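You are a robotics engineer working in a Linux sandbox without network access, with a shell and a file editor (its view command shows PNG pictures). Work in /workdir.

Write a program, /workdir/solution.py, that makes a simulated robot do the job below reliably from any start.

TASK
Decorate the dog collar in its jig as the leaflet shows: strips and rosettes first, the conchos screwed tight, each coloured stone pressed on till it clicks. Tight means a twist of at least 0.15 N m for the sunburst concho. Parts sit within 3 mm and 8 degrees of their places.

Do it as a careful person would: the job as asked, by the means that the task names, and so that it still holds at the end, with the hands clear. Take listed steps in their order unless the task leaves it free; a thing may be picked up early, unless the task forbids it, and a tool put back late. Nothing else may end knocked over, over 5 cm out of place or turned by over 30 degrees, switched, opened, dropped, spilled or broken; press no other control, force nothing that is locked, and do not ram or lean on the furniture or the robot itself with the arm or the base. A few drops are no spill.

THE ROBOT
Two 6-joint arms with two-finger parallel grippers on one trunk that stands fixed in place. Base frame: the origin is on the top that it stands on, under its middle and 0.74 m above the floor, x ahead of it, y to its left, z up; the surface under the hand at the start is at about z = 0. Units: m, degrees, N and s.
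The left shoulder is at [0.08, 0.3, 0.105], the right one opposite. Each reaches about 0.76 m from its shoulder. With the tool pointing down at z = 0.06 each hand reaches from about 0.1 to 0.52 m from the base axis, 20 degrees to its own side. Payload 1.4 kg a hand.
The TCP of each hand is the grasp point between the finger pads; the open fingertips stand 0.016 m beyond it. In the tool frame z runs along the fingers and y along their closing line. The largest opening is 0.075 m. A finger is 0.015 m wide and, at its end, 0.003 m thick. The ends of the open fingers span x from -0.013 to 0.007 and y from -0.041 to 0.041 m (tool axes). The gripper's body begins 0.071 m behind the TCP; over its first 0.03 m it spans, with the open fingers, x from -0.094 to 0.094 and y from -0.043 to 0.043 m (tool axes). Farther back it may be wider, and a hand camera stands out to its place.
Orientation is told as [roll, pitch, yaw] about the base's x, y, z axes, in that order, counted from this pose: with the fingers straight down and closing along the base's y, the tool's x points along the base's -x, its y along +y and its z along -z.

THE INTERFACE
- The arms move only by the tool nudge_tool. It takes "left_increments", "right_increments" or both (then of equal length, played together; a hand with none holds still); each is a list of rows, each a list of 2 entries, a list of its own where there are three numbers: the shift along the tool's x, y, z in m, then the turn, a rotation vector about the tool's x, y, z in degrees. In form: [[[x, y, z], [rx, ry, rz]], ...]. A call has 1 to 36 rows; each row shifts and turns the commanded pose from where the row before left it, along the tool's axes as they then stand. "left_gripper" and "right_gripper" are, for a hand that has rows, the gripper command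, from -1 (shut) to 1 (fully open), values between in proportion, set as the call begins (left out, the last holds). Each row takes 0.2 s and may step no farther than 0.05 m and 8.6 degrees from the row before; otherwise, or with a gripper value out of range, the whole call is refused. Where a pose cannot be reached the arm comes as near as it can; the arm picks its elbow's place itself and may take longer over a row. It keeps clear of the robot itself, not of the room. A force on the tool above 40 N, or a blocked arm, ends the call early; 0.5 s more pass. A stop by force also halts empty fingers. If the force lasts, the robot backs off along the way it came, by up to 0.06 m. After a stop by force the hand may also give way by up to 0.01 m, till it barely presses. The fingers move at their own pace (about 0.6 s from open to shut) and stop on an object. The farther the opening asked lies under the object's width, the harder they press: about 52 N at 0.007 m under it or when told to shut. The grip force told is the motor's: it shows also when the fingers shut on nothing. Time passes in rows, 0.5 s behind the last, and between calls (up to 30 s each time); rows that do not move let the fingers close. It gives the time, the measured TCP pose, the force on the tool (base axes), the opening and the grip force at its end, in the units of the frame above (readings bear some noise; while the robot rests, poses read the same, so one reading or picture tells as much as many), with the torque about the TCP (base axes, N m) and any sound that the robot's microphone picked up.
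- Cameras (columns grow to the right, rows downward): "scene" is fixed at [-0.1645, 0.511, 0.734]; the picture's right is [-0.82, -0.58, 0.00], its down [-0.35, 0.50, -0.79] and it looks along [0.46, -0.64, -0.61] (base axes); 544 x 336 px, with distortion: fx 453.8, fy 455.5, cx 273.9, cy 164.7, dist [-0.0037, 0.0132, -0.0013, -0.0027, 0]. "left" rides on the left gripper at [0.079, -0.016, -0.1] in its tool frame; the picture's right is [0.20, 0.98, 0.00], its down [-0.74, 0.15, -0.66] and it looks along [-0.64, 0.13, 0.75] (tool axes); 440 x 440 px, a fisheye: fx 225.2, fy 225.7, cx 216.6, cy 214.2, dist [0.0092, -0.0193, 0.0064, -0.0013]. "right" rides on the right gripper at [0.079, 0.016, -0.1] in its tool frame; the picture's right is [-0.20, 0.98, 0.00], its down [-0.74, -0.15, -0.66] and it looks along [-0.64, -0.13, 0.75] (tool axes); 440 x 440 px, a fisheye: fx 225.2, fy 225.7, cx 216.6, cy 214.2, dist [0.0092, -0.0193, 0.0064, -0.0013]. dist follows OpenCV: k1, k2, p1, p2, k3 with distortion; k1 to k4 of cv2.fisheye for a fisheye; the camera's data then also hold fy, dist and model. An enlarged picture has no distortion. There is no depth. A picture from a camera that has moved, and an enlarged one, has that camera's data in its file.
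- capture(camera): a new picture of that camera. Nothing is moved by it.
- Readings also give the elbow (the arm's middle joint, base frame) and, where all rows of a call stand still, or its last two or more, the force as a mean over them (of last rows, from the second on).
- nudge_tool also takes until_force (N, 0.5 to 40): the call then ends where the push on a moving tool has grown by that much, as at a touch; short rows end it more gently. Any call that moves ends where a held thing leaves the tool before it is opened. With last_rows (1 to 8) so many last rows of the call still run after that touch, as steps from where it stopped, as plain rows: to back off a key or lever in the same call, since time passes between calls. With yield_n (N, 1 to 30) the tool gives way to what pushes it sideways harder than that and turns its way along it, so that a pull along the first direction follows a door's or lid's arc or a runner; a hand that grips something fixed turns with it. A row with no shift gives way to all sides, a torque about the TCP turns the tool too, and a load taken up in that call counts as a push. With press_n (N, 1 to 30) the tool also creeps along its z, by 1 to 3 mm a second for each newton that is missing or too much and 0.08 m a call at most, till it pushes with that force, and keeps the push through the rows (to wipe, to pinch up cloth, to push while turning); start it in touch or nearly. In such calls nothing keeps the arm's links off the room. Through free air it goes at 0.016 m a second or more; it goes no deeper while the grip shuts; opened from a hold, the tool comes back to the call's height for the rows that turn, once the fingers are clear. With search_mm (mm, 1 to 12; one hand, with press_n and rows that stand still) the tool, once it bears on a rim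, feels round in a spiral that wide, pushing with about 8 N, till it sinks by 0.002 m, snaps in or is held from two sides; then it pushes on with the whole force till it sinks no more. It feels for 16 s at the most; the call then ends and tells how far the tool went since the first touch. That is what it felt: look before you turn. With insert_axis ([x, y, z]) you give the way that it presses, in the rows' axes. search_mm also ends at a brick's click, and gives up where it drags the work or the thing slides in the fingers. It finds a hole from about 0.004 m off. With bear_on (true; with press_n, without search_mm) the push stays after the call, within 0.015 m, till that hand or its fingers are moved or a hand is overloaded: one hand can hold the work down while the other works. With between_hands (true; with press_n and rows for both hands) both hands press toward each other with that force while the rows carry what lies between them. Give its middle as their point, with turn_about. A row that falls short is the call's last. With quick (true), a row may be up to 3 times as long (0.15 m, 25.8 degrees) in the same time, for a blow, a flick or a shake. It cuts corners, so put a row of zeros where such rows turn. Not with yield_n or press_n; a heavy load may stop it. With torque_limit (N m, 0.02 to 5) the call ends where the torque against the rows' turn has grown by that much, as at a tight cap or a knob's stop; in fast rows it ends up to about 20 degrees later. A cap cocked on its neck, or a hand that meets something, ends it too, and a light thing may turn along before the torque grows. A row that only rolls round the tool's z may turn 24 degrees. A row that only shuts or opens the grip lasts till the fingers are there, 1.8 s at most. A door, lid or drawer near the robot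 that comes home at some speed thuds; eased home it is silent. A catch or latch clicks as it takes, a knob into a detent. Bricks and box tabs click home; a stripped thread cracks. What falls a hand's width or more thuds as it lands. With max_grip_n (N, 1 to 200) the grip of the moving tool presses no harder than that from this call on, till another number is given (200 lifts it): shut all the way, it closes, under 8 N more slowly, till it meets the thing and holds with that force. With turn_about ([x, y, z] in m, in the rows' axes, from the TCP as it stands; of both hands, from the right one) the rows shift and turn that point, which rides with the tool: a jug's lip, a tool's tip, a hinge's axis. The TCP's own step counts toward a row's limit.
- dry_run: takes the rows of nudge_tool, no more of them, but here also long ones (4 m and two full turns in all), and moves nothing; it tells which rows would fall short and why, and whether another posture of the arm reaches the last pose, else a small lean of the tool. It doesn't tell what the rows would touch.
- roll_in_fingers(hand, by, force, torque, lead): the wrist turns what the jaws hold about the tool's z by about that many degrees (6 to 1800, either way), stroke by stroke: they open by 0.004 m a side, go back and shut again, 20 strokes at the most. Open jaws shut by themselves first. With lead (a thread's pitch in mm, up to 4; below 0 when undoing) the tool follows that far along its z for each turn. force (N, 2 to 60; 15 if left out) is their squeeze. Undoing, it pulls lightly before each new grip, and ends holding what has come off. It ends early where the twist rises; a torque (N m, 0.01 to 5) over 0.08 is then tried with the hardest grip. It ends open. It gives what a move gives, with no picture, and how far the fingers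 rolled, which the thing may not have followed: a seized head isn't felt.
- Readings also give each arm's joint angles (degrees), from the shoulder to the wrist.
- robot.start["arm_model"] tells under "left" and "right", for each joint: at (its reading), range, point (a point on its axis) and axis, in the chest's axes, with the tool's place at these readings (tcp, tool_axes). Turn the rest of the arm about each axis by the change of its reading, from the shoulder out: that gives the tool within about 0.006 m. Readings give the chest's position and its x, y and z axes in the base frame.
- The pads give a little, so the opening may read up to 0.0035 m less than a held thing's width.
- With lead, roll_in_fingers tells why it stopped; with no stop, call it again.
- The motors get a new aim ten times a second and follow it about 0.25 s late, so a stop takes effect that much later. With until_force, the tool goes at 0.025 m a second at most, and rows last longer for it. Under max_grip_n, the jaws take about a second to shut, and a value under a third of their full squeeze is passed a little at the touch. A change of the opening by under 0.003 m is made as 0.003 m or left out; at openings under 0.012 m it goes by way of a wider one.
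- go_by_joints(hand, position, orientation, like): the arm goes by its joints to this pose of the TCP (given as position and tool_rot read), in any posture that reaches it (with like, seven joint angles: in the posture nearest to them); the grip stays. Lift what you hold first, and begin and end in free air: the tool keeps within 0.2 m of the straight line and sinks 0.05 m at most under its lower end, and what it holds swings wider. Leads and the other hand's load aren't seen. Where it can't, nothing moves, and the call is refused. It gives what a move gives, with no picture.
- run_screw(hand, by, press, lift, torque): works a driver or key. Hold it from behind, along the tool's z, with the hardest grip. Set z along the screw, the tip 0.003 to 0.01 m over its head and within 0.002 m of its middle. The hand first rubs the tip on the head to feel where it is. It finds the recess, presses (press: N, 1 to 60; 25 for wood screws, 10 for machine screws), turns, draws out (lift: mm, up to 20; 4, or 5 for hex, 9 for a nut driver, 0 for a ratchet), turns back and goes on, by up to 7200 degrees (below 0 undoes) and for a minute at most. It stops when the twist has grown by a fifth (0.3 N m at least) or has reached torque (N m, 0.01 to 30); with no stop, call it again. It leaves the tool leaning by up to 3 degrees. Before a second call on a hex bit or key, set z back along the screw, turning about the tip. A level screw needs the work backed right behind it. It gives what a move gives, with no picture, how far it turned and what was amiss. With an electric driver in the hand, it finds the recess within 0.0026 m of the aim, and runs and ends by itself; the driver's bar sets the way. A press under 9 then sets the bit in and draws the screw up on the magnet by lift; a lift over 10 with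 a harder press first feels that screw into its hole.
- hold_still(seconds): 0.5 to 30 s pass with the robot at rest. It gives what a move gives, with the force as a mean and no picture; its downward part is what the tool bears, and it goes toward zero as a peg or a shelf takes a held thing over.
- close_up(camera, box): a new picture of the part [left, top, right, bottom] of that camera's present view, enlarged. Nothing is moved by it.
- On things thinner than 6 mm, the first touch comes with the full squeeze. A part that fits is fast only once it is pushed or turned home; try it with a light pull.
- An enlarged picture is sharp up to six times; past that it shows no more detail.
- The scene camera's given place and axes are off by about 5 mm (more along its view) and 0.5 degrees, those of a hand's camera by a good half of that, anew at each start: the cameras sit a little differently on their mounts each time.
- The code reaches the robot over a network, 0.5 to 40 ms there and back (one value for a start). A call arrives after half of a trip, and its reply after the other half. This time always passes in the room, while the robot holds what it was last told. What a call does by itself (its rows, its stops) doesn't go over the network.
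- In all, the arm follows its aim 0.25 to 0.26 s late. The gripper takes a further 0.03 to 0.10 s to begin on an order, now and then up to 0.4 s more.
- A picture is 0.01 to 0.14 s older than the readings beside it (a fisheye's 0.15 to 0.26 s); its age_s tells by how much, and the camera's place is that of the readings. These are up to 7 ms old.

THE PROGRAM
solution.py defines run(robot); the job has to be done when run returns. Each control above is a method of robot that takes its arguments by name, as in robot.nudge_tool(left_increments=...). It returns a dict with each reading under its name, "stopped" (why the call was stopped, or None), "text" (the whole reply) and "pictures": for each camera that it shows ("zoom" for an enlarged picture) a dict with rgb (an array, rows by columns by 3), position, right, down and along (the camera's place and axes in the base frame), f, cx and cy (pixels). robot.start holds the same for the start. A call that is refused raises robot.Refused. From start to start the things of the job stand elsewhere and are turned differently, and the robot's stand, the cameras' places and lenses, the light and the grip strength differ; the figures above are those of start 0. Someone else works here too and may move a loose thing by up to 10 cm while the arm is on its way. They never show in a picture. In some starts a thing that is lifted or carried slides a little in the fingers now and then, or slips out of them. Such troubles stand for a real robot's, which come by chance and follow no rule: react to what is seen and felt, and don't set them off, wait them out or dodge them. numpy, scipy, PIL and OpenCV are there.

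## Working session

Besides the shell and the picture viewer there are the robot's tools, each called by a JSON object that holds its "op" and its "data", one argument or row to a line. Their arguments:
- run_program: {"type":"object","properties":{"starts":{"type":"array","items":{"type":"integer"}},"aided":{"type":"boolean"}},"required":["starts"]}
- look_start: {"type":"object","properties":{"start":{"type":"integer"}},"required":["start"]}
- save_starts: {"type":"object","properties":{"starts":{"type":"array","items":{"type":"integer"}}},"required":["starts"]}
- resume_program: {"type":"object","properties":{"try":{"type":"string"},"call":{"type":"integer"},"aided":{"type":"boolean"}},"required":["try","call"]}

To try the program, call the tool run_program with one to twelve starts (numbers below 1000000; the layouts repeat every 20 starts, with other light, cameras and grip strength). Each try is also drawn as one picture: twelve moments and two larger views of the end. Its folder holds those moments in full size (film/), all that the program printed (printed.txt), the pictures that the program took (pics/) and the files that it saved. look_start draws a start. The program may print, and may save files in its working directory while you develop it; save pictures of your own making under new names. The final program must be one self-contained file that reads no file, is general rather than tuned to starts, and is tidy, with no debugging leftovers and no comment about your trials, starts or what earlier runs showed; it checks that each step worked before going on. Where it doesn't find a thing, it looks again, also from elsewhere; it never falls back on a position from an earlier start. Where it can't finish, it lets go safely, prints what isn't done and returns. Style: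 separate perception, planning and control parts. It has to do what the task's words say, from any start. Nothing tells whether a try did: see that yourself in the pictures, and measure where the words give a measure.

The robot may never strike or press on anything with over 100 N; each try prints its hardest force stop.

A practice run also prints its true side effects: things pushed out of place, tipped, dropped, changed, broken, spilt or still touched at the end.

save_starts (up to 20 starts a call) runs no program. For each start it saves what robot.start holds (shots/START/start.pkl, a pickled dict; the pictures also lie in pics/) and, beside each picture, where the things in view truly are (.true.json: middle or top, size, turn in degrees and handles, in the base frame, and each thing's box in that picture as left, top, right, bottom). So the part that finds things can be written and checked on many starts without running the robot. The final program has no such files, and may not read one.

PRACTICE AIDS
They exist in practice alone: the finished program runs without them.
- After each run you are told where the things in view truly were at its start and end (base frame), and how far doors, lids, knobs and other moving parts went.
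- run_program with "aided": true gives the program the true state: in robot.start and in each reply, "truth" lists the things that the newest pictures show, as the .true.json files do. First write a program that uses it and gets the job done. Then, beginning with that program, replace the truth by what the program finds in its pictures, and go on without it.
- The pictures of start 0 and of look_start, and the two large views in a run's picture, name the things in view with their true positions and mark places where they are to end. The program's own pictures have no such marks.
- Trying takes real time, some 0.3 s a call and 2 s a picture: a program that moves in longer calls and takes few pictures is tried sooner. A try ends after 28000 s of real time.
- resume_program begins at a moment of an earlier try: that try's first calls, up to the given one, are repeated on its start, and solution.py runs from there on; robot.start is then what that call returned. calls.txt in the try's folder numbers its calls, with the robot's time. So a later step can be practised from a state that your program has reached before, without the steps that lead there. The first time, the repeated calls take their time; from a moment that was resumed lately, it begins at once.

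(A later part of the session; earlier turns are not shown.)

View /workdir/pics/s0.png

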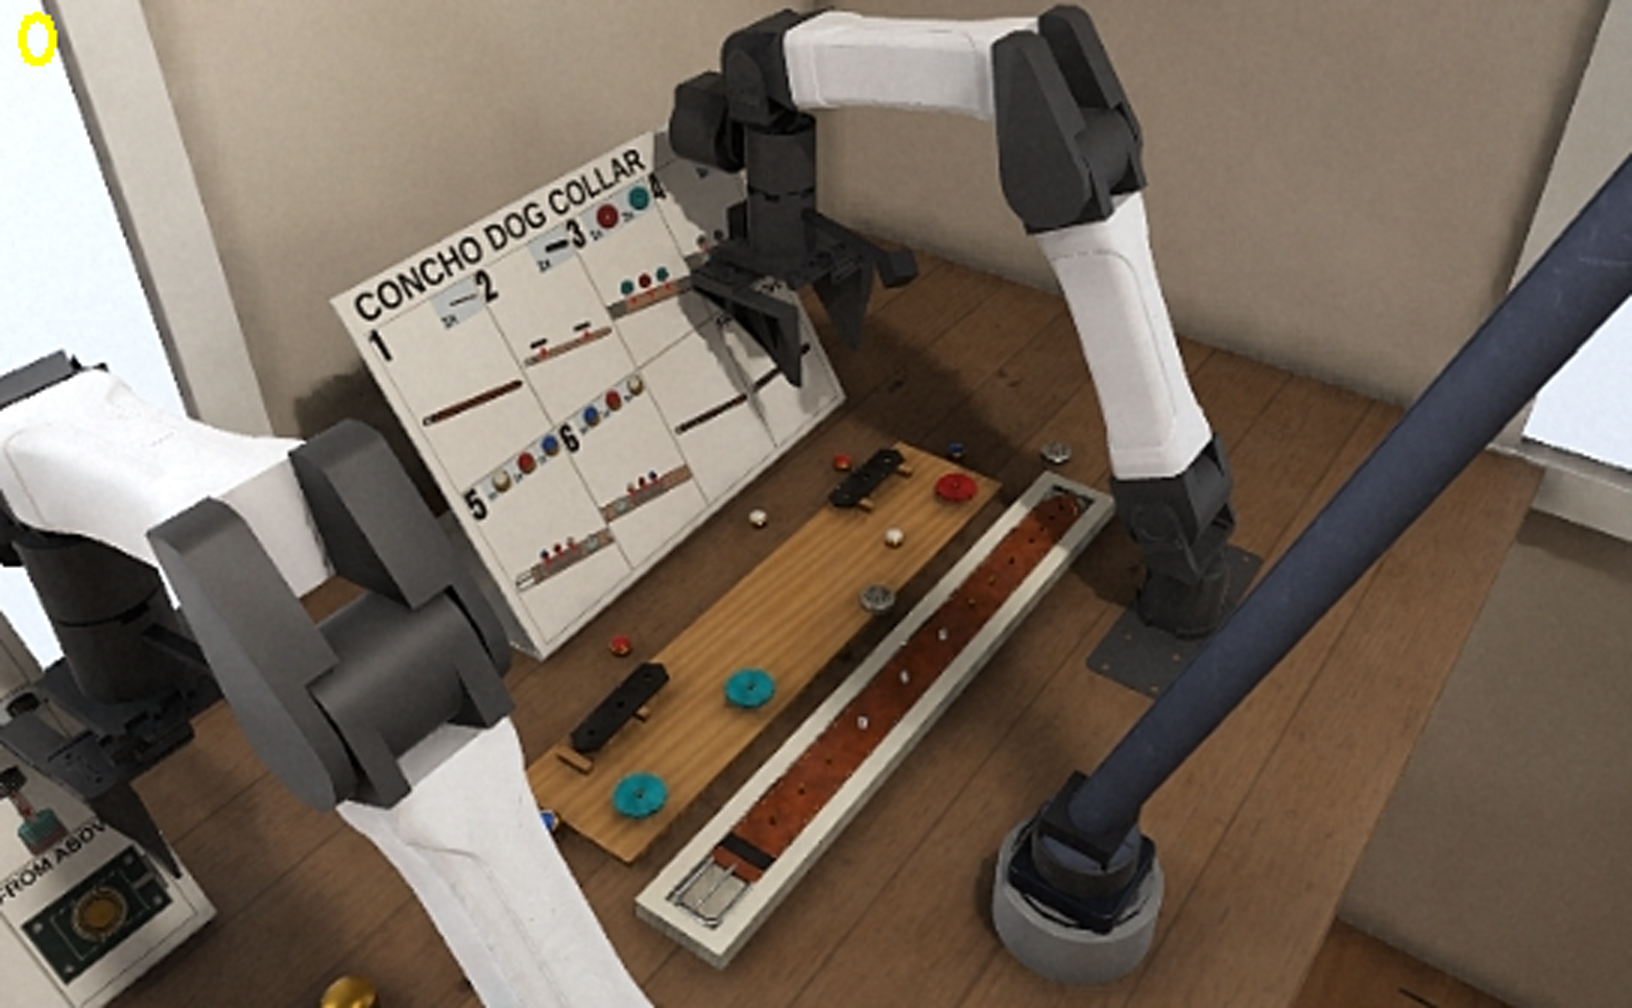

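View /workdir/pics/m0.png

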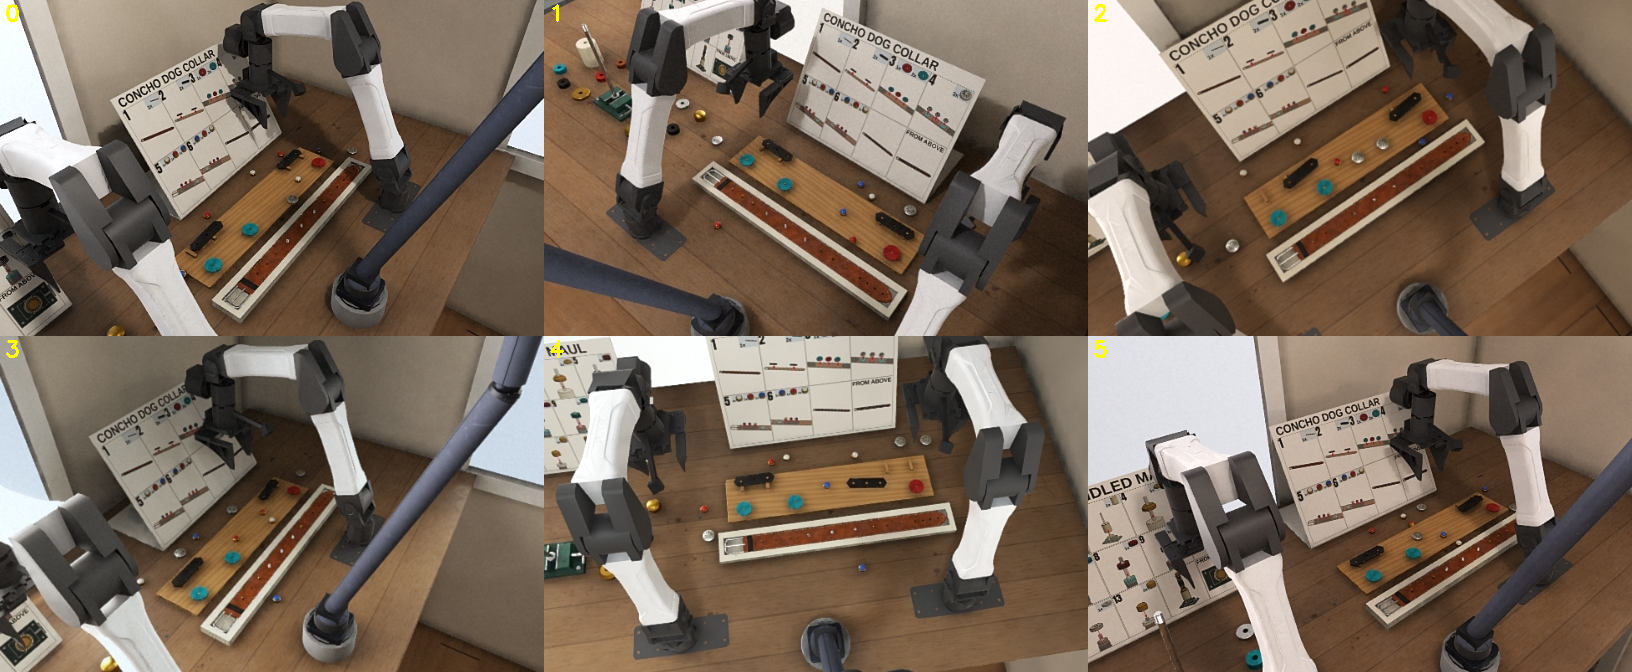

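View /workdir/pics/m1.png

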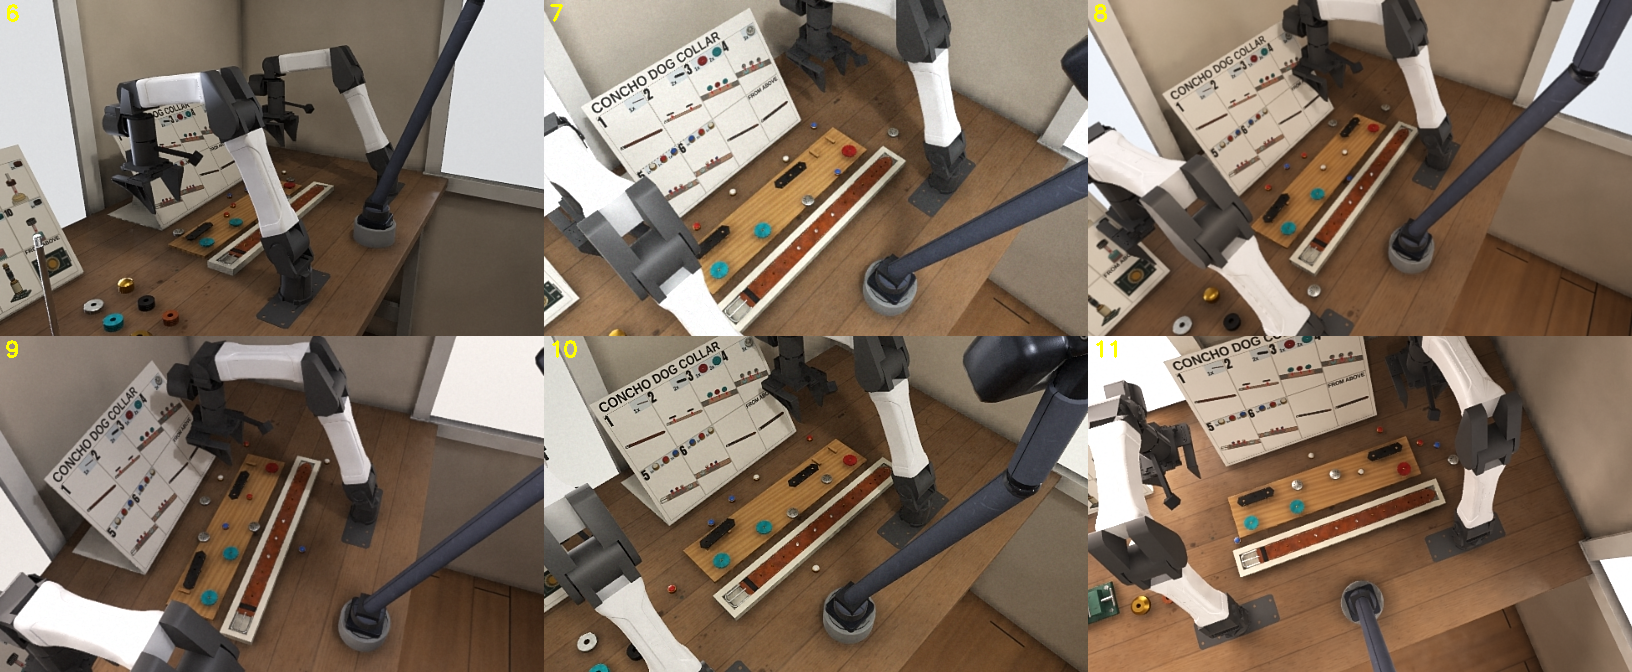

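View /workdir/pics/m2.png

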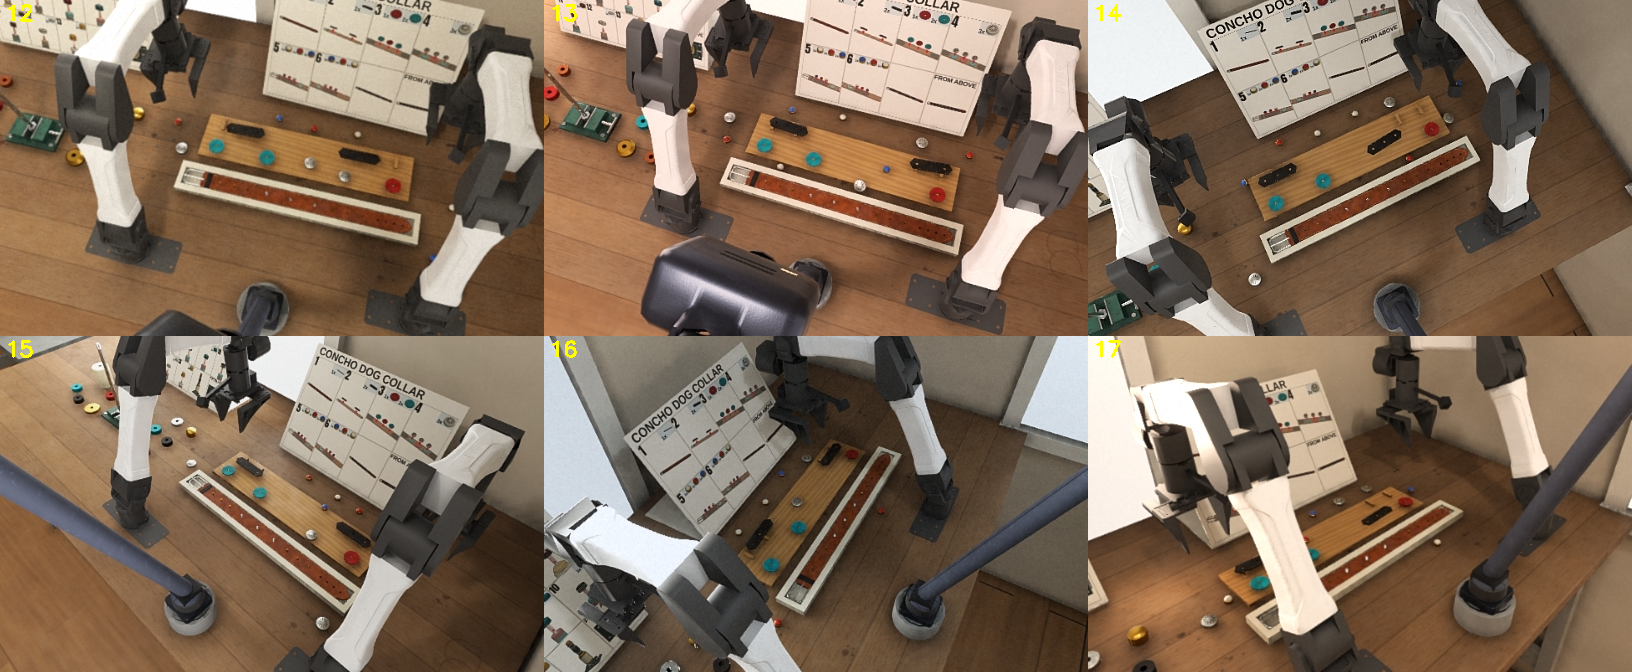

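View /workdir/pics/m3.png

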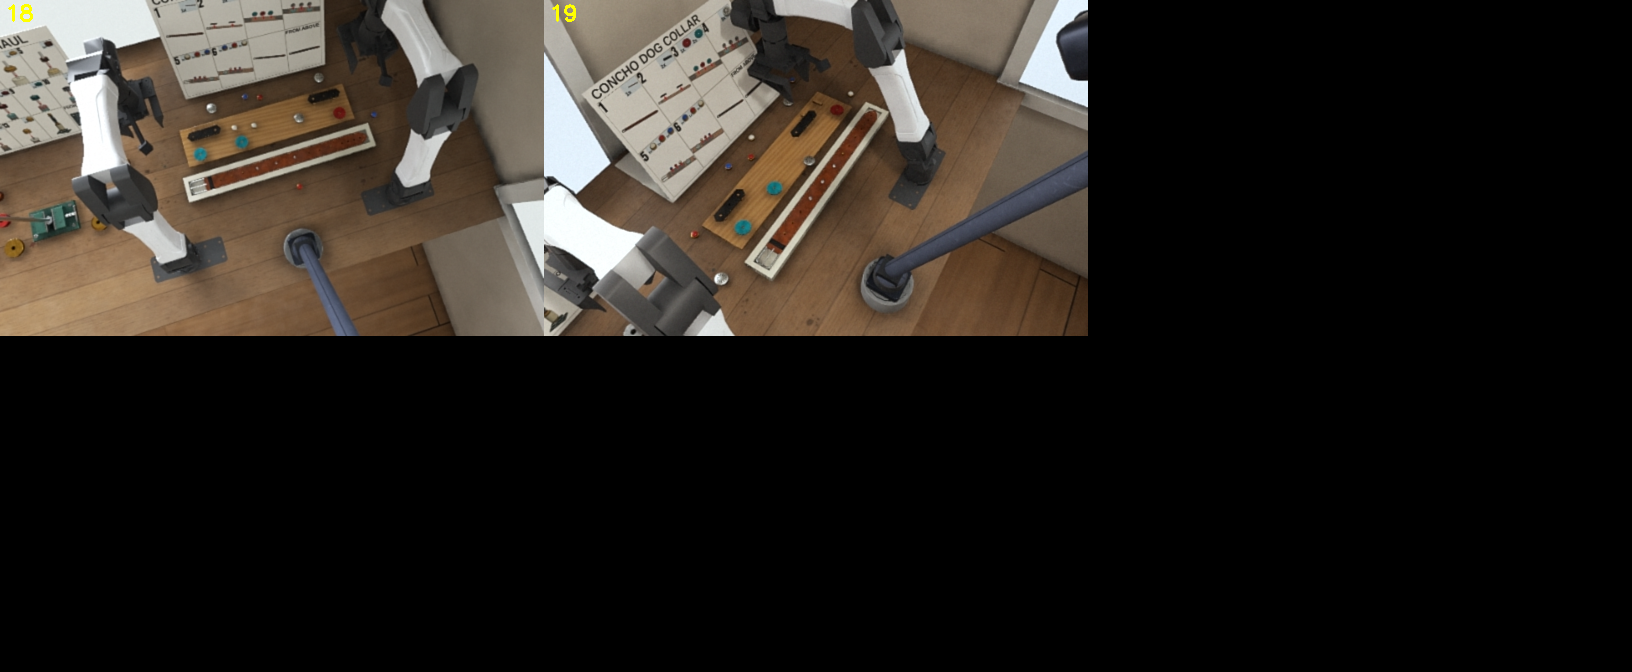

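```bash
cd /workdir; python3 -c "
import json
for s in range(20):
    seen={}
    for c in ['scene','left','right']:
        for t in json.load(open(f'shots/{s}/pics/000_{c}.true.json'))['things']:
            seen[(t['name'],tuple(t['centre']))]=t
    print('--',s)
    for (n,c),t in sorted(seen.items()):
        if any(k in n for k in ['strip','rosette','concho','stud','collar','jig']):
            print('  ',n,c,t['yaw'],t['tilt'],t['foot_top_z'], {k:v for k,v in t.items() if k not in ('name','centre','yaw','tilt','foot_top_z','size','box')} or '')
    print('   others', [(n,c) for (n,c),t in sorted(seen.items()) if not any(k in n for k in ['strip','rosette','concho','stud','collar','jig'])])
" > truth20.txt; head -120 truth20.txt
```

```text
-- 0
   leather overlay strip (0.34, 0.042, 0.018) -87.0 0 [0.016, 0.019] 
   leather overlay strip (0.346, -0.282, 0.018) -90.0 0 [0.016, 0.019] 
   leather rosette (0.275, -0.315, 0.018) -90.0 0 [0.016, 0.019] 
   leather rosette (0.275, -0.025, 0.018) -90.0 0 [0.016, 0.019] 
   leather rosette (0.275, 0.095, 0.018) -90.0 0 [0.016, 0.019] 
   stone stud (0.285, -0.231, 0.014) -171.0 0 [0.008, 0.02] 
   stone stud (0.309, -0.374, 0.006) -79.0 0 [0.0, 0.012] 
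   stone stud (0.315, 0.143, 0.01) 160.0 38 [-0.002, 0.021] 
   stone stud (0.384, -0.301, 0.006) -111.0 0 [0.0, 0.012] 
   stone stud (0.39, -0.012, 0.006) 142.0 0 [0.0, 0.012] 
   stone stud (0.398, -0.194, 0.006) -45.0 0 [0.0, 0.012] 
   sunburst concho (0.235, -0.425, 0.005) -144.0 0 [0.0, 0.011] 
   sunburst concho (0.255, -0.162, 0.013) 159.0 0 [0.008, 0.019] 
   sunburst concho (0.257, 0.239, 0.005) 98.0 0 [0.0, 0.011] 
   others [('knurled pommel nut', (0.315, 0.305, 0.011)), ('steel butt ring', (0.32, 0.38, 0.005))]
-- 1
   leather overlay strip (0.385, -0.135, 0.018) -90.0 0 [0.016, 0.019] 
   leather overlay strip (0.395, 0.209, 0.018) -94.0 0 [0.016, 0.019] 
   leather rosette (0.325, -0.165, 0.018) -90.0 0 [0.016, 0.019] 
   leather rosette (0.325, 0.125, 0.018) -90.0 0 [0.016, 0.019] 
   leather rosette (0.325, 0.245, 0.018) -90.0 0 [0.016, 0.019] 
   stone stud (0.156, 0.174, 0.006) -171.0 0 [0.0, 0.012] 
   stone stud (0.303, -0.083, 0.014) -3.0 0 [0.008, 0.02] 
   stone stud (0.348, -0.026, 0.014) 173.0 0 [0.008, 0.02] 
   stone stud (0.351, -0.283, 0.006) 166.0 0 [0.0, 0.012] 
   stone stud (0.426, -0.051, 0.006) 78.0 0 [0.0, 0.012] 
   stone stud (0.44, -0.011, 0.006) 160.0 0 [0.0, 0.012] 
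   sunburst concho (0.332, 0.358, 0.005) 3.0 0 [0.0, 0.011] 
   sunburst concho (0.448, -0.139, 0.005) -163.0 0 [0.0, 0.011] 
   sunburst concho (0.456, -0.218, 0.005) -40.0 0 [0.0, 0.011] 
   others [('knurled pommel nut', (0.365, 0.455, 0.011)), ('leather handle ring', (0.29, 0.475, 0.007))]
-- 2
   leather overlay strip (0.379, -0.234, 0.018) -83.0 0 [0.016, 0.019] 
   leather overlay strip (0.383, 0.051, 0.014) -82.0 6 [0.008, 0.021] 
   leather rosette (0.325, -0.265, 0.018) -90.0 0 [0.016, 0.019] 
   leather rosette (0.325, 0.025, 0.018) -90.0 0 [0.016, 0.019] 
   leather rosette (0.325, 0.145, 0.018) -90.0 0 [0.016, 0.019] 
   stone stud (0.289, -0.219, 0.006) 2.0 0 [0.0, 0.012] 
   stone stud (0.344, -0.339, 0.006) 151.0 0 [0.0, 0.012] 
   stone stud (0.36, -0.031, 0.014) -167.0 0 [0.008, 0.02] 
   stone stud (0.445, -0.225, 0.006) -60.0 0 [0.0, 0.012] 
   stone stud (0.453, 0.016, 0.006) -134.0 0 [0.0, 0.012] 
   stone stud (0.46, 0.156, 0.006) 47.0 0 [0.0, 0.012] 
   sunburst concho (0.333, 0.258, 0.005) -148.0 0 [0.0, 0.011] 
   sunburst concho (0.336, -0.14, 0.013) -87.0 0 [0.008, 0.019] 
   sunburst concho (0.341, -0.075, 0.013) -30.0 0 [0.008, 0.019] 
   others [('knurled pommel nut', (0.365, 0.355, 0.011)), ('leather handle ring', (0.29, 0.375, 0.007))]
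-- 3
   leather overlay strip (0.334, 0.009, 0.018) -89.0 0 [0.016, 0.019] 
   leather overlay strip (0.337, -0.335, 0.018) -82.0 0 [0.016, 0.019] 
   leather rosette (0.275, -0.365, 0.018) -90.0 0 [0.016, 0.019] 
   leather rosette (0.275, -0.075, 0.018) -90.0 0 [0.016, 0.019] 
   leather rosette (0.275, 0.045, 0.018) -90.0 0 [0.016, 0.019] 
   stone stud (0.134, -0.032, 0.006) -23.0 0 [0.0, 0.012] 
   stone stud (0.266, -0.234, 0.014) -159.0 0 [0.008, 0.02] 
   stone stud (0.303, -0.249, 0.014) 28.0 0 [0.008, 0.02] 
   stone stud (0.306, -0.134, 0.014) 160.0 0 [0.008, 0.02] 
   stone stud (0.398, -0.097, 0.006) 107.0 0 [0.0, 0.012] 
   stone stud (0.412, 0.076, 0.006) 159.0 0 [0.0, 0.012] 
   sunburst concho (0.306, -0.461, 0.005) 116.0 0 [0.0, 0.011] 
   sunburst concho (0.381, -0.226, 0.005) 68.0 0 [0.0, 0.011] 
   sunburst concho (0.395, -0.036, 0.005) -111.0 0 [0.0, 0.011] 
   others [('knurled pommel nut', (0.315, 0.255, 0.011)), ('steel butt ring', (0.32, 0.33, 0.005))]
-- 4
   leather overlay strip (0.354, -0.151, 0.01) -97.0 0 [0.008, 0.011] 
   leather overlay strip (0.397, 0.115, 0.018) -90.0 0 [0.016, 0.019] 
   leather rosette (0.325, -0.265, 0.018) -90.0 0 [0.016, 0.019] 
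   leather rosette (0.325, 0.025, 0.018) -90.0 0 [0.016, 0.019] 
   leather rosette (0.325, 0.145, 0.018) -90.0 0 [0.016, 0.019] 
   stone stud (0.152, -0.105, 0.006) -76.0 0 [0.0, 0.012] 
   stone stud (0.343, 0.239, 0.006) -106.0 0 [0.0, 0.012] 
   stone stud (0.36, -0.055, 0.014) 130.0 0 [0.008, 0.02] 
   stone stud (0.434, -0.136, 0.006) -174.0 0 [0.0, 0.012] 
   stone stud (0.444, 0.07, 0.006) 74.0 0 [0.0, 0.012] 
   stone stud (0.451, 0.032, 0.006) -84.0 0 [0.0, 0.012] 
   sunburst concho (0.275, 0.232, 0.005) 3.0 0 [0.0, 0.011] 
   sunburst concho (0.451, -0.32, 0.005) -149.0 0 [0.0, 0.011] 
   sunburst concho (0.455, -0.256, 0.005) -155.0 0 [0.0, 0.011] 
   others [('knurled pommel nut', (0.365, 0.355, 0.011)), ('leather handle ring', (0.29, 0.375, 0.007))]
-- 5
   leather overlay strip (0.325, -0.384, 0.018) -85.0 0 [0.016, 0.019] 
   leather overlay strip (0.335, -0.035, 0.018) -90.0 0 [0.016, 0.019] 
   leather rosette (0.275, -0.415, 0.018) -90.0 0 [0.016, 0.019] 
   leather rosette (0.275, -0.125, 0.018) -90.0 0 [0.016, 0.019] 
   leather rosette (0.275, -0.005, 0.018) -90.0 0 [0.016, 0.019] 
   stone stud (0.241, -0.245, 0.006) -144.0 0 [0.0, 0.012] 
   stone stud (0.281, -0.233, 0.014) -134.0 0 [0.008, 0.02] 
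   stone stud (0.357, -0.485, 0.006) 59.0 0 [0.0, 0.012] 
   stone stud (0.369, -0.206, 0.01) 28.0 35 [-0.001, 0.021] 
   stone stud (0.406, -0.215, 0.006) -4.0 0 [0.0, 0.012] 
   stone stud (0.413, -0.113, 0.006) -177.0 0 [0.0, 0.012] 
   sunburst concho (0.248, -0.473, 0.005) -84.0 0 [0.0, 0.011] 
   sunburst concho (0.318, -0.18, 0.013) 116.0 0 [0.008, 0.019] 
   sunburst concho (0.406, -0.281, 0.005) 155.0 0 [0.0, 0.011] 
   others [('knurled pommel nut', (0.315, 0.205, 0.011)), ('steel butt ring', (0.32, 0.28, 0.005))]
-- 6
   leather overlay strip (0.357, -0.07, 0.01) -99.0 0 [0.008, 0.011] 
   leather overlay strip (0.375, 0.209, 0.018) -86.0 0 [0.016, 0.019] 
   leather rosette (0.325, -0.165, 0.018) -90.0 0 [0.016, 0.019] 
   leather rosette (0.325, 0.125, 0.018) -90.0 0 [0.016, 0.019] 
   leather rosette (0.325, 0.245, 0.018) -90.0 0 [0.016, 0.019] 
   stone stud (0.284, 0.079, 0.006) -84.0 165 [-0.003, 0.015] 
   stone stud (0.376, 0.096, 0.014) -102.0 0 [0.008, 0.02] 
   stone stud (0.395, 0.038, 0.014) -136.0 0 [0.008, 0.02] 
   stone stud (0.408, -0.281, 0.006) -11.0 0 [0.0, 0.012] 
   stone stud (0.433, -0.09, 0.006) 35.0 0 [0.0, 0.012] 
   stone stud (0.452, -0.026, 0.006) 7.0 0 [0.0, 0.012] 
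   sunburst concho (0.292, -0.091, 0.01) 27.0 24 [-0.002, 0.023] 
   sunburst concho (0.359, -0.235, 0.005) -131.0 0 [0.0, 0.011] 
   sunburst concho (0.431, 0.223, 0.005) -69.0 0 [0.0, 0.011] 
   others [('knurled pommel nut', (0.365, 0.455, 0.011)), ('leather handle ring', (0.29, 0.475, 0.007))]
-- 7
   leather overlay strip (0.335, -0.073, 0.01) -92.0 0 [0.008, 0.011] 
   leather overlay strip (0.335, 0.165, 0.018) -90.0 0 [0.016, 0.019] 
   leather rosette (0.275, -0.215, 0.018) -90.0 0 [0.016, 0.019] 
   leather rosette (0.275, 0.075, 0.018) -90.0 0 [0.016, 0.019] 
   leather rosette (0.275, 0.195, 0.018) -90.0 0 [0.016, 0.019] 
   stone stud (0.243, 0.263, 0.006) 116.0 0 [0.0, 0.012] 
   stone stud (0.256, -0.15, 0.014) -147.0 0 [0.008, 0.02] 
```

{"op": "look_start", "data": {
  "start": 4
}}

```text
time: 0.0
left_position: [0.3959, 0.295, 0.1258]
left_tool_rot: [-0.5, 0.8, 0.2]
left_force: [-0.3, -0.5, 0.7]
left_ft_torque: [-0.02, 0.01, -0.02]
left_opening: 0.075
left_gripper_force: 0.0
left_joint angles: [0.5, 25.1, 0.0, 73.8, 81.9, 89.5, 0.7]
left_elbow: [0.192, 0.2989, 0.3439]
right_position: [0.3956, -0.2951, 0.1254]
right_tool_rot: [0.6, 1.6, -0.2]
right_force: [0.4, 0.3, 0.4]
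right_ft_torque: [0.04, 0.01, -0.03]
right_opening: 0.075
right_gripper_force: 0.0
right_joint angles: [0.5, 25.8, 0.0, 73.0, 82.8, 89.4, 0.7]
right_elbow: [0.195, -0.299, 0.3428]
chest position: [-0.0002, 0.0001, 0.1049]
chest axes: [[1.0, 0.0, 0.0], [0.0, 1.0, 0.0], [0.0, 0.0, 1.0]]
pictures: runs/002_start4/pics/000_scene.png, runs/002_start4/pics/000_right.png, runs/002_start4/pics/000_left.png
```

```bash
cd /workdir; sed -n 121,400p truth20.txt | cut -c1-110 | grep -v rosette
```

```text
   stone stud (0.378, -0.102, 0.006) 158.0 0 [0.0, 0.012] 
   stone stud (0.393, 0.158, 0.006) 1.0 0 [0.0, 0.012] 
   stone stud (0.399, -0.227, 0.006) 16.0 0 [0.0, 0.012] 
   stone stud (0.401, 0.047, 0.006) -50.0 0 [0.0, 0.012] 
   sunburst concho (0.236, -0.344, 0.005) -37.0 0 [0.0, 0.011] 
   sunburst concho (0.256, -0.046, 0.013) 176.0 0 [0.008, 0.019] 
   others [('knurled pommel nut', (0.315, 0.405, 0.011)), ('leather handle ring', (0.24, 0.425, 0.007)), ('ste
-- 8
   leather overlay strip (0.337, -0.283, 0.018) -87.0 0 [0.016, 0.019] 
   leather overlay strip (0.337, 0.062, 0.018) -86.0 0 [0.016, 0.019] 
   stone stud (0.236, -0.118, 0.006) 113.0 0 [0.0, 0.012] 
   stone stud (0.296, -0.188, 0.014) 171.0 0 [0.008, 0.02] 
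   stone stud (0.315, -0.11, 0.014) -177.0 0 [0.008, 0.02] 
   stone stud (0.392, -0.126, 0.006) -86.0 0 [0.0, 0.012] 
   stone stud (0.404, 0.016, 0.006) -138.0 0 [0.0, 0.012] 
   stone stud (0.407, -0.067, 0.006) 59.0 0 [0.0, 0.012] 
   sunburst concho (0.137, 0.187, 0.005) -102.0 0 [0.0, 0.011] 
   sunburst concho (0.295, -0.43, 0.005) -9.0 0 [0.0, 0.011] 
   sunburst concho (0.398, -0.281, 0.005) 53.0 0 [0.0, 0.011] 
   others [('knurled pommel nut', (0.315, 0.305, 0.011)), ('steel butt ring', (0.32, 0.38, 0.005))]
-- 9
   leather overlay strip (0.384, -0.008, 0.017) -87.0 9 [0.008, 0.026] 
   leather overlay strip (0.386, -0.281, 0.015) -92.0 7 [0.008, 0.022] 
   stone stud (0.174, -0.145, 0.006) -178.0 0 [0.0, 0.012] 
   stone stud (0.193, -0.448, 0.006) -27.0 0 [0.0, 0.012] 
   stone stud (0.347, -0.252, 0.014) -11.0 0 [0.008, 0.02] 
   stone stud (0.368, -0.145, 0.014) -163.0 0 [0.008, 0.02] 
   stone stud (0.429, -0.441, 0.006) -71.0 0 [0.0, 0.012] 
   stone stud (0.446, -0.296, 0.006) -23.0 0 [0.0, 0.012] 
   sunburst concho (0.303, -0.167, 0.013) -136.0 0 [0.008, 0.019] 
   sunburst concho (0.404, -0.099, 0.013) -105.0 0 [0.008, 0.019] 
   sunburst concho (0.452, -0.209, 0.005) 85.0 0 [0.0, 0.011] 
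   others [('knurled pommel nut', (0.365, 0.255, 0.011)), ('steel butt ring', (0.37, 0.33, 0.005))]
-- 10
   leather overlay strip (0.328, -0.201, 0.01) -91.0 0 [0.008, 0.011] 
   leather overlay strip (0.336, 0.057, 0.018) -86.0 0 [0.016, 0.019] 
   stone stud (0.124, -0.036, 0.006) -65.0 0 [0.0, 0.012] 
   stone stud (0.301, 0.205, 0.006) -89.0 0 [0.0, 0.012] 
   stone stud (0.377, 0.046, 0.006) 93.0 0 [0.0, 0.012] 
   stone stud (0.397, -0.031, 0.006) 61.0 0 [0.0, 0.012] 
   stone stud (0.408, -0.116, 0.006) -77.0 0 [0.0, 0.012] 
   stone stud (0.412, -0.308, 0.006) -39.0 0 [0.0, 0.012] 
   sunburst concho (0.261, -0.099, 0.013) 128.0 0 [0.008, 0.019] 
   sunburst concho (0.276, -0.23, 0.013) -105.0 0 [0.008, 0.019] 
   others [('knurled pommel nut', (0.315, 0.305, 0.011)), ('leather handle ring', (0.24, 0.325, 0.007)), ('ste
-- 11
   leather overlay strip (0.335, -0.185, 0.018) -90.0 0 [0.016, 0.019] 
   leather overlay strip (0.335, 0.165, 0.018) -90.0 0 [0.016, 0.019] 
   stone stud (0.247, 0.242, 0.006) -12.0 0 [0.0, 0.012] 
   stone stud (0.307, -0.109, 0.014) 4.0 0 [0.008, 0.02] 
   stone stud (0.309, -0.324, 0.006) -66.0 0 [0.0, 0.012] 
   stone stud (0.33, -0.283, 0.006) 6.0 0 [0.0, 0.012] 
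   stone stud (0.395, -0.002, 0.006) -179.0 0 [0.0, 0.012] 
   stone stud (0.401, -0.196, 0.006) -164.0 0 [0.0, 0.012] 
   sunburst concho (0.257, -0.349, 0.005) 88.0 0 [0.0, 0.011] 
   sunburst concho (0.323, -0.044, 0.013) -93.0 0 [0.008, 0.019] 
   sunburst concho (0.329, 0.057, 0.013) -19.0 0 [0.008, 0.019] 
   others [('knurled pommel nut', (0.315, 0.405, 0.011)), ('steel butt ring', (0.32, 0.48, 0.005))]
-- 12
   leather overlay strip (0.38, -0.13, 0.015) -93.0 7 [0.008, 0.022] 
   leather overlay strip (0.381, 0.141, 0.017) -93.0 9 [0.008, 0.026] 
   stone stud (0.188, -0.322, 0.006) -121.0 0 [0.0, 0.012] 
   stone stud (0.31, -0.351, 0.006) 124.0 0 [0.0, 0.012] 
   stone stud (0.371, 0.306, 0.006) -36.0 0 [0.0, 0.012] 
   stone stud (0.43, -0.015, 0.006) 49.0 0 [0.0, 0.012] 
   stone stud (0.438, 0.072, 0.006) 9.0 0 [0.0, 0.012] 
   stone stud (0.439, -0.119, 0.006) 81.0 0 [0.0, 0.012] 
   sunburst concho (0.306, 0.275, 0.005) -4.0 0 [0.0, 0.011] 
   sunburst concho (0.324, -0.107, 0.013) -84.0 0 [0.008, 0.019] 
   sunburst concho (0.337, -0.025, 0.013) -113.0 0 [0.008, 0.019] 
   others [('knurled pommel nut', (0.365, 0.405, 0.011)), ('leather handle ring', (0.29, 0.425, 0.007))]
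-- 13
   leather overlay strip (0.339, -0.187, 0.018) -84.0 0 [0.016, 0.019] 
   leather overlay strip (0.339, 0.157, 0.018) -93.0 0 [0.016, 0.019] 
   stone stud (0.238, 0.143, 0.006) 21.0 0 [0.0, 0.012] 
   stone stud (0.268, 0.289, 0.006) 144.0 0 [0.0, 0.012] 
   stone stud (0.303, -0.092, 0.014) -70.0 0 [0.008, 0.02] 
   stone stud (0.391, 0.166, 0.006) 57.0 0 [0.0, 0.012] 
   stone stud (0.4, -0.27, 0.006) 126.0 0 [0.0, 0.012] 
   stone stud (0.409, 0.042, 0.006) -10.0 0 [0.0, 0.012] 
   sunburst concho (0.247, -0.044, 0.012) -47.0 36 [-0.003, 0.028] 
   sunburst concho (0.326, 0.304, 0.005) -75.0 0 [0.0, 0.011] 
   sunburst concho (0.398, -0.156, 0.005) -14.0 0 [0.0, 0.011] 
   others [('knurled pommel nut', (0.315, 0.405, 0.011)), ('steel butt ring', (0.32, 0.48, 0.005))]
-- 14
   leather overlay strip (0.349, -0.149, 0.01) -84.0 0 [0.008, 0.011] 
   leather overlay strip (0.385, 0.115, 0.018) -90.0 0 [0.016, 0.019] 
   stone stud (0.286, -0.185, 0.006) -161.0 0 [0.0, 0.012] 
   stone stud (0.405, -0.389, 0.006) -86.0 0 [0.0, 0.012] 
   stone stud (0.405, 0.193, 0.01) 123.0 38 [-0.002, 0.021] 
   stone stud (0.442, -0.013, 0.006) 130.0 0 [0.0, 0.012] 
   stone stud (0.447, -0.117, 0.006) -177.0 0 [0.0, 0.012] 
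   stone stud (0.462, 0.08, 0.006) -101.0 0 [0.0, 0.012] 
   sunburst concho (0.19, 0.256, 0.005) -98.0 0 [0.0, 0.011] 
   sunburst concho (0.334, -0.318, 0.009) -118.0 19 [-0.001, 0.02] 
   sunburst concho (0.436, -0.208, 0.005) 48.0 0 [0.0, 0.011] 
   others [('knurled pommel nut', (0.365, 0.355, 0.011)), ('leather handle ring', (0.29, 0.375, 0.007))]
-- 15
   leather overlay strip (0.375, 0.214, 0.018) -91.0 0 [0.016, 0.019] 
   leather overlay strip (0.381, -0.129, 0.018) -90.0 0 [0.016, 0.019] 
   stone stud (0.369, -0.213, 0.01) -149.0 40 [-0.002, 0.022] 
   stone stud (0.404, -0.026, 0.014) -50.0 0 [0.008, 0.02] 
   stone stud (0.458, -0.188, 0.006) 5.0 0 [0.0, 0.012] 
   stone stud (0.459, -0.026, 0.006) -59.0 0 [0.0, 0.012] 
   stone stud (0.461, -0.094, 0.006) 18.0 0 [0.0, 0.012] 
   stone stud (0.465, 0.075, 0.006) 99.0 0 [0.0, 0.012] 
   sunburst concho (0.163, -0.213, 0.005) 45.0 0 [0.0, 0.011] 
   sunburst concho (0.28, 0.351, 0.005) 31.0 0 [0.0, 0.011] 
   sunburst concho (0.314, -0.058, 0.013) -127.0 0 [0.008, 0.019] 
   others [('knurled pommel nut', (0.365, 0.455, 0.011)), ('leather handle ring', (0.29, 0.475, 0.007))]
-- 16
   leather overlay strip (0.376, -0.338, 0.018) -88.0 0 [0.016, 0.019] 
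   leather overlay strip (0.395, -0.014, 0.018) -87.0 0 [0.016, 0.019] 
   stone stud (0.178, -0.226, 0.006) 9.0 0 [0.0, 0.012] 
   stone stud (0.243, 0.15, 0.006) -42.0 0 [0.0, 0.012] 
   stone stud (0.444, -0.112, 0.006) -34.0 0 [0.0, 0.012] 
   stone stud (0.447, -0.002, 0.006) 54.0 0 [0.0, 0.012] 
   stone stud (0.461, -0.217, 0.006) -180.0 0 [0.0, 0.012] 
   stone stud (0.465, -0.367, 0.006) 10.0 0 [0.0, 0.012] 
   sunburst concho (0.371, -0.145, 0.013) 51.0 0 [0.008, 0.019] 
   sunburst concho (0.432, -0.302, 0.005) 37.0 0 [0.0, 0.011] 
   sunburst concho (0.433, 0.11, 0.005) -132.0 0 [0.0, 0.011] 
   others [('knurled pommel nut', (0.365, 0.255, 0.011)), ('steel butt ring', (0.37, 0.33, 0.005))]
-- 17
   leather overlay strip (0.339, -0.082, 0.01) -86.0 0 [0.008, 0.011] 
   leather overlay strip (0.382, 0.213, 0.018) -95.0 0 [0.016, 0.019] 
   stone stud (0.181, -0.104, 0.006) 125.0 0 [0.0, 0.012] 
   stone stud (0.339, 0.304, 0.006) -174.0 0 [0.0, 0.012] 
   stone stud (0.364, -0.232, 0.006) 67.0 0 [0.0, 0.012] 
   stone stud (0.376, 0.099, 0.014) 2.0 0 [0.008, 0.02] 
   stone stud (0.451, 0.018, 0.006) -89.0 0 [0.0, 0.012] 
   stone stud (0.456, 0.077, 0.006) 140.0 0 [0.0, 0.012] 
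   sunburst concho (0.316, 0.354, 0.005) -163.0 0 [0.0, 0.011] 
   sunburst concho (0.447, -0.155, 0.005) 65.0 0 [0.0, 0.011] 
   sunburst concho (0.45, -0.063, 0.005) -178.0 0 [0.0, 0.011] 
   others [('knurled pommel nut', (0.365, 0.455, 0.011)), ('leather handle ring', (0.29, 0.475, 0.007))]
-- 18
   leather overlay strip (0.38, 0.169, 0.018) -89.0 0 [0.016, 0.019] 
   leather overlay strip (0.387, -0.188, 0.018) -92.0 0 [0.016, 0.019] 
   stone stud (0.159, -0.043, 0.006) -137.0 0 [0.0, 0.012] 
   stone stud (0.294, -0.312, 0.006) 56.0 0 [0.0, 0.012] 
   stone stud (0.361, 0.028, 0.014) -126.0 0 [0.008, 0.02] 
   stone stud (0.371, 0.083, 0.014) 9.0 0 [0.008, 0.02] 
   stone stud (0.44, -0.013, 0.006) 175.0 0 [0.0, 0.012] 
   stone stud (0.454, 0.028, 0.006) 84.0 0 [0.0, 0.012] 
   sunburst concho (0.346, -0.101, 0.013) -104.0 0 [0.008, 0.019] 
   sunburst concho (0.448, -0.196, 0.005) 71.0 0 [0.0, 0.011] 
   sunburst concho (0.449, 0.13, 0.005) -103.0 0 [0.0, 0.011] 
   others [('knurled pommel nut', (0.365, 0.405, 0.011)), ('leather handle ring', (0.29, 0.425, 0.007))]
-- 19
   leather overlay strip (0.375, -0.28, 0.015) -94.0 7 [0.008, 0.022] 
   leather overlay strip (0.385, 0.015, 0.018) -90.0 0 [0.016, 0.019] 
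   stone stud (0.328, -0.446, 0.006) 23.0 0 [0.0, 0.012] 
   stone stud (0.409, 0.109, 0.006) 106.0 0 [0.0, 0.012] 
   stone stud (0.431, -0.126, 0.006) 59.0 0 [0.0, 0.012] 
   stone stud (0.46, -0.074, 0.006) -168.0 0 [0.0, 0.012] 
   stone stud (0.466, -0.176, 0.006) -98.0 0 [0.0, 0.012] 
   stone stud (0.494, -0.407, 0.006) 44.0 0 [0.0, 0.012] 
   sunburst concho (0.296, 0.159, 0.005) 105.0 0 [0.0, 0.011] 
   sunburst concho (0.301, -0.187, 0.013) -120.0 0 [0.008, 0.019] 
   sunburst concho (0.457, -0.33, 0.005) 109.0 0 [0.0, 0.011] 
   others [('knurled pommel nut', (0.365, 0.255, 0.011)), ('steel butt ring', (0.37, 0.33, 0.005))]
```

View /workdir/runs/002_start4/pics/000_scene.png

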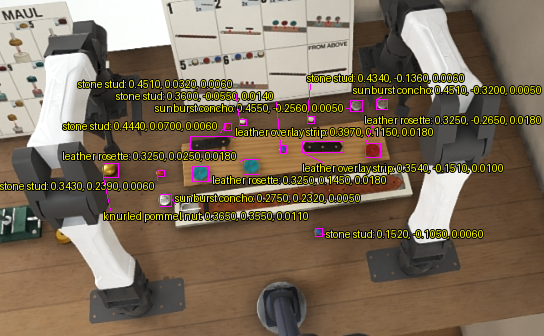

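```bash
cd /workdir; cat > solution.py <<'EOF'
import numpy as np, os, sys
def run(robot):
    print(os.getcwd(), os.listdir('.'), sys.version, os.cpu_count())
    print([m for m in dir(robot) if not m.startswith('_')])
    print(robot.start.get('truth'))
    boxes=[[255,0,345,70],[320,20,410,90],[370,45,460,115],[245,60,335,130],[300,85,390,155],[340,110,430,180],
           [150,155,240,225],[205,190,295,260],[280,240,370,310],[190,125,280,195],[300,185,390,255]]
    for b in boxes:
        r=robot.close_up(camera='scene',box=b)
    print(r['text'])
    print({k:(v if k!='rgb' else v.shape) for k,v in r['pictures']['zoom'].items()})
    print(r.keys())
EOF
```

```text
(no output)
```

{"op": "run_program", "data": {
  "starts": [1],
  "aided": true
}}

```text
start 1: the program ran to its end; ended at 0 s after 11 calls; force stops 0; side effects: none; picture: runs/003_start1/film.png
truly, at the start (base frame, m): leather overlay strip middle [0.395, 0.209, 0.018], turned -94.0 degrees; leather overlay strip middle [0.385, -0.135, 0.018], turned -90.0 degrees; leather rosette middle [0.325, 0.125, 0.018], turned -90.0 degrees; leather rosette middle [0.325, -0.165, 0.018], turned -90.0 degrees; leather rosette middle [0.325, 0.245, 0.018], turned -90.0 degrees; sunburst concho middle [0.332, 0.358, 0.005], turned 3.0 degrees; sunburst concho middle [0.456, -0.218, 0.005], turned -40.0 degrees; sunburst concho middle [0.448, -0.139, 0.005], turned -163.0 degrees; stone stud middle [0.348, -0.026, 0.014], turned 173.0 degrees; stone stud middle [0.303, -0.083, 0.014], turned -3.0 degrees; stone stud middle [0.351, -0.283, 0.006], turned 166.0 degrees; stone stud middle [0.426, -0.051, 0.006], turned 78.0 degrees; stone stud middle [0.156, 0.174, 0.006], turned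 -171.0 degrees; stone stud middle [0.44, -0.011, 0.006], turned 160.0 degrees; knurled pommel nut middle [0.365, 0.455, 0.011], turned 90.0 degrees; leather handle ring middle [0.29, 0.475, 0.007], turned -90.0 degrees
truly, at the end (base frame, m): leather overlay strip middle [0.395, 0.209, 0.018], turned -94.0 degrees; leather overlay strip middle [0.385, -0.135, 0.018], turned -90.0 degrees; leather rosette middle [0.325, 0.125, 0.018], turned -90.0 degrees; leather rosette middle [0.325, -0.165, 0.018], turned -90.0 degrees; leather rosette middle [0.325, 0.245, 0.018], turned -90.0 degrees; sunburst concho middle [0.332, 0.358, 0.005], turned 3.0 degrees; sunburst concho middle [0.456, -0.218, 0.005], turned -40.0 degrees; sunburst concho middle [0.448, -0.139, 0.005], turned -163.0 degrees; stone stud middle [0.348, -0.026, 0.014], turned 173.0 degrees; stone stud middle [0.303, -0.083, 0.014], turned -3.0 degrees; stone stud middle [0.351, -0.283, 0.006], turned 166.0 degrees; stone stud middle [0.426, -0.051, 0.006], turned 78.0 degrees; stone stud middle [0.156, 0.174, 0.006], turned -171.0 degrees; stone stud middle [0.44, -0.011, 0.006], turned 160.0 degrees; knurled pommel nut middle [0.365, 0.455, 0.011], turned 90.0 degrees; leather handle ring middle [0.29, 0.475, 0.007], turned -90.0 degrees
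.003], 'yaw': -90.0, 'tilt': 0, 'foot_top_z': [0.016, 0.019]}, {'name': 'leather rosette', 'centre': [0.325, 0.125, 0.018], 'size': [0.036, 0.036, 0.003], 'yaw': -90.0, 'tilt': 0, 'foot_top_z': [0.016, 0.019]}, {'name': 'leather rosette', 'centre': [0.325, -0.165, 0.018], 'size': [0.036, 0.036, 0.003], 'yaw': -90.0, 'tilt': 0, 'foot_top_z': [0.016, 0.019]}, {'name': 'leather rosette', 'centre': [0.325, 0.245, 0.018], 'size': [0.036, 0.036, 0.003], 'yaw': -90.0, 'tilt': 0, 'foot_top_z': [0.016, 0.019]}, {'name': 'sunburst concho', 'centre': [0.332, 0.358, 0.005], 'size': [0.027, 0.027, 0.011], 'yaw': 3.0, 'tilt': 0, 'foot_top_z': [0.0, 0.011]}, {'name': 'sunburst concho', 'centre': [0.456, -0.218, 0.005], 'size': [0.027, 0.027, 0.011], 'yaw': -40.0, 'tilt': 0, 'foot_top_z': [0.0, 0.011]}, {'name': 'sunburst concho', 'centre': [0.448, -0.139, 0.005], 'size': [0.027, 0.027, 0.011], 'yaw': -163.0, 'tilt': 0, 'foot_top_z': [0.0, 0.011]}, {'name': 'stone stud', 'centre': [0.348, -0.026, 0.014], 'size': [0.016, 0.016, 0.012], 'yaw': 173.0, 'tilt': 0, 'foot_top_z': [0.008, 0.02]}, {'name': 'stone stud', 'centre': [0.303, -0.083, 0.014], 'size': [0.016, 0.016, 0.012], 'yaw': -3.0, 'tilt': 0, 'foot_top_z': [0.008, 0.02]}, {'name': 'stone stud', 'centre': [0.351, -0.283, 0.006], 'size': [0.016, 0.016, 0.012], 'yaw': 166.0, 'tilt': 0, 'foot_top_z': [0.0, 0.012]}, {'name': 'stone stud', 'centre': [0.426, -0.051, 0.006], 'size': [0.016, 0.016, 0.012], 'yaw': 78.0, 'tilt': 0, 'foot_top_z': [0.0, 0.012]}, {'name': 'stone stud', 'centre': [0.156, 0.174, 0.006], 'size': [0.016, 0.016, 0.012], 'yaw': -171.0, 'tilt': 0, 'foot_top_z': [0.0, 0.012]}, {'name': 'stone stud', 'centre': [0.44, -0.011, 0.006], 'size': [0.016, 0.016, 0.012], 'yaw': 160.0, 'tilt': 0, 'foot_top_z': [0.0, 0.012]}, {'name':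 'knurled pommel nut', 'centre': [0.365, 0.455, 0.011], 'size': [0.03, 0.03, 0.023], 'yaw': 90.0, 'tilt': 0, 'foot_top_z': [0.0, 0.023]}, {'name': 'leather handle ring', 'centre': [0.29, 0.475, 0.007], 'size': [0.032, 0.032, 0.014], 'yaw': -90.0, 'tilt': 0, 'foot_top_z': [0.0, 0.014]}]
4.76 times; it has an f, cx and cy of its own
{'position': array([-0.133 , -0.3334,  0.8491]), 'right': array([ 0.6103, -0.7921,  0.    ]), 'down': array([-0.6088, -0.4691, -0.6398]), 'along': array([ 0.5068,  0.3905, -0.7686]), 'f': 2158.9, 'cx': -67.2, 'cy': -96.5, 'age_s': 0.033, 'rgb': (333, 544, 3)}
dict_keys(['stopped', 'text', '4.76 times; it has an f, cx and cy of its own', 'truth', 'pictures'])
```

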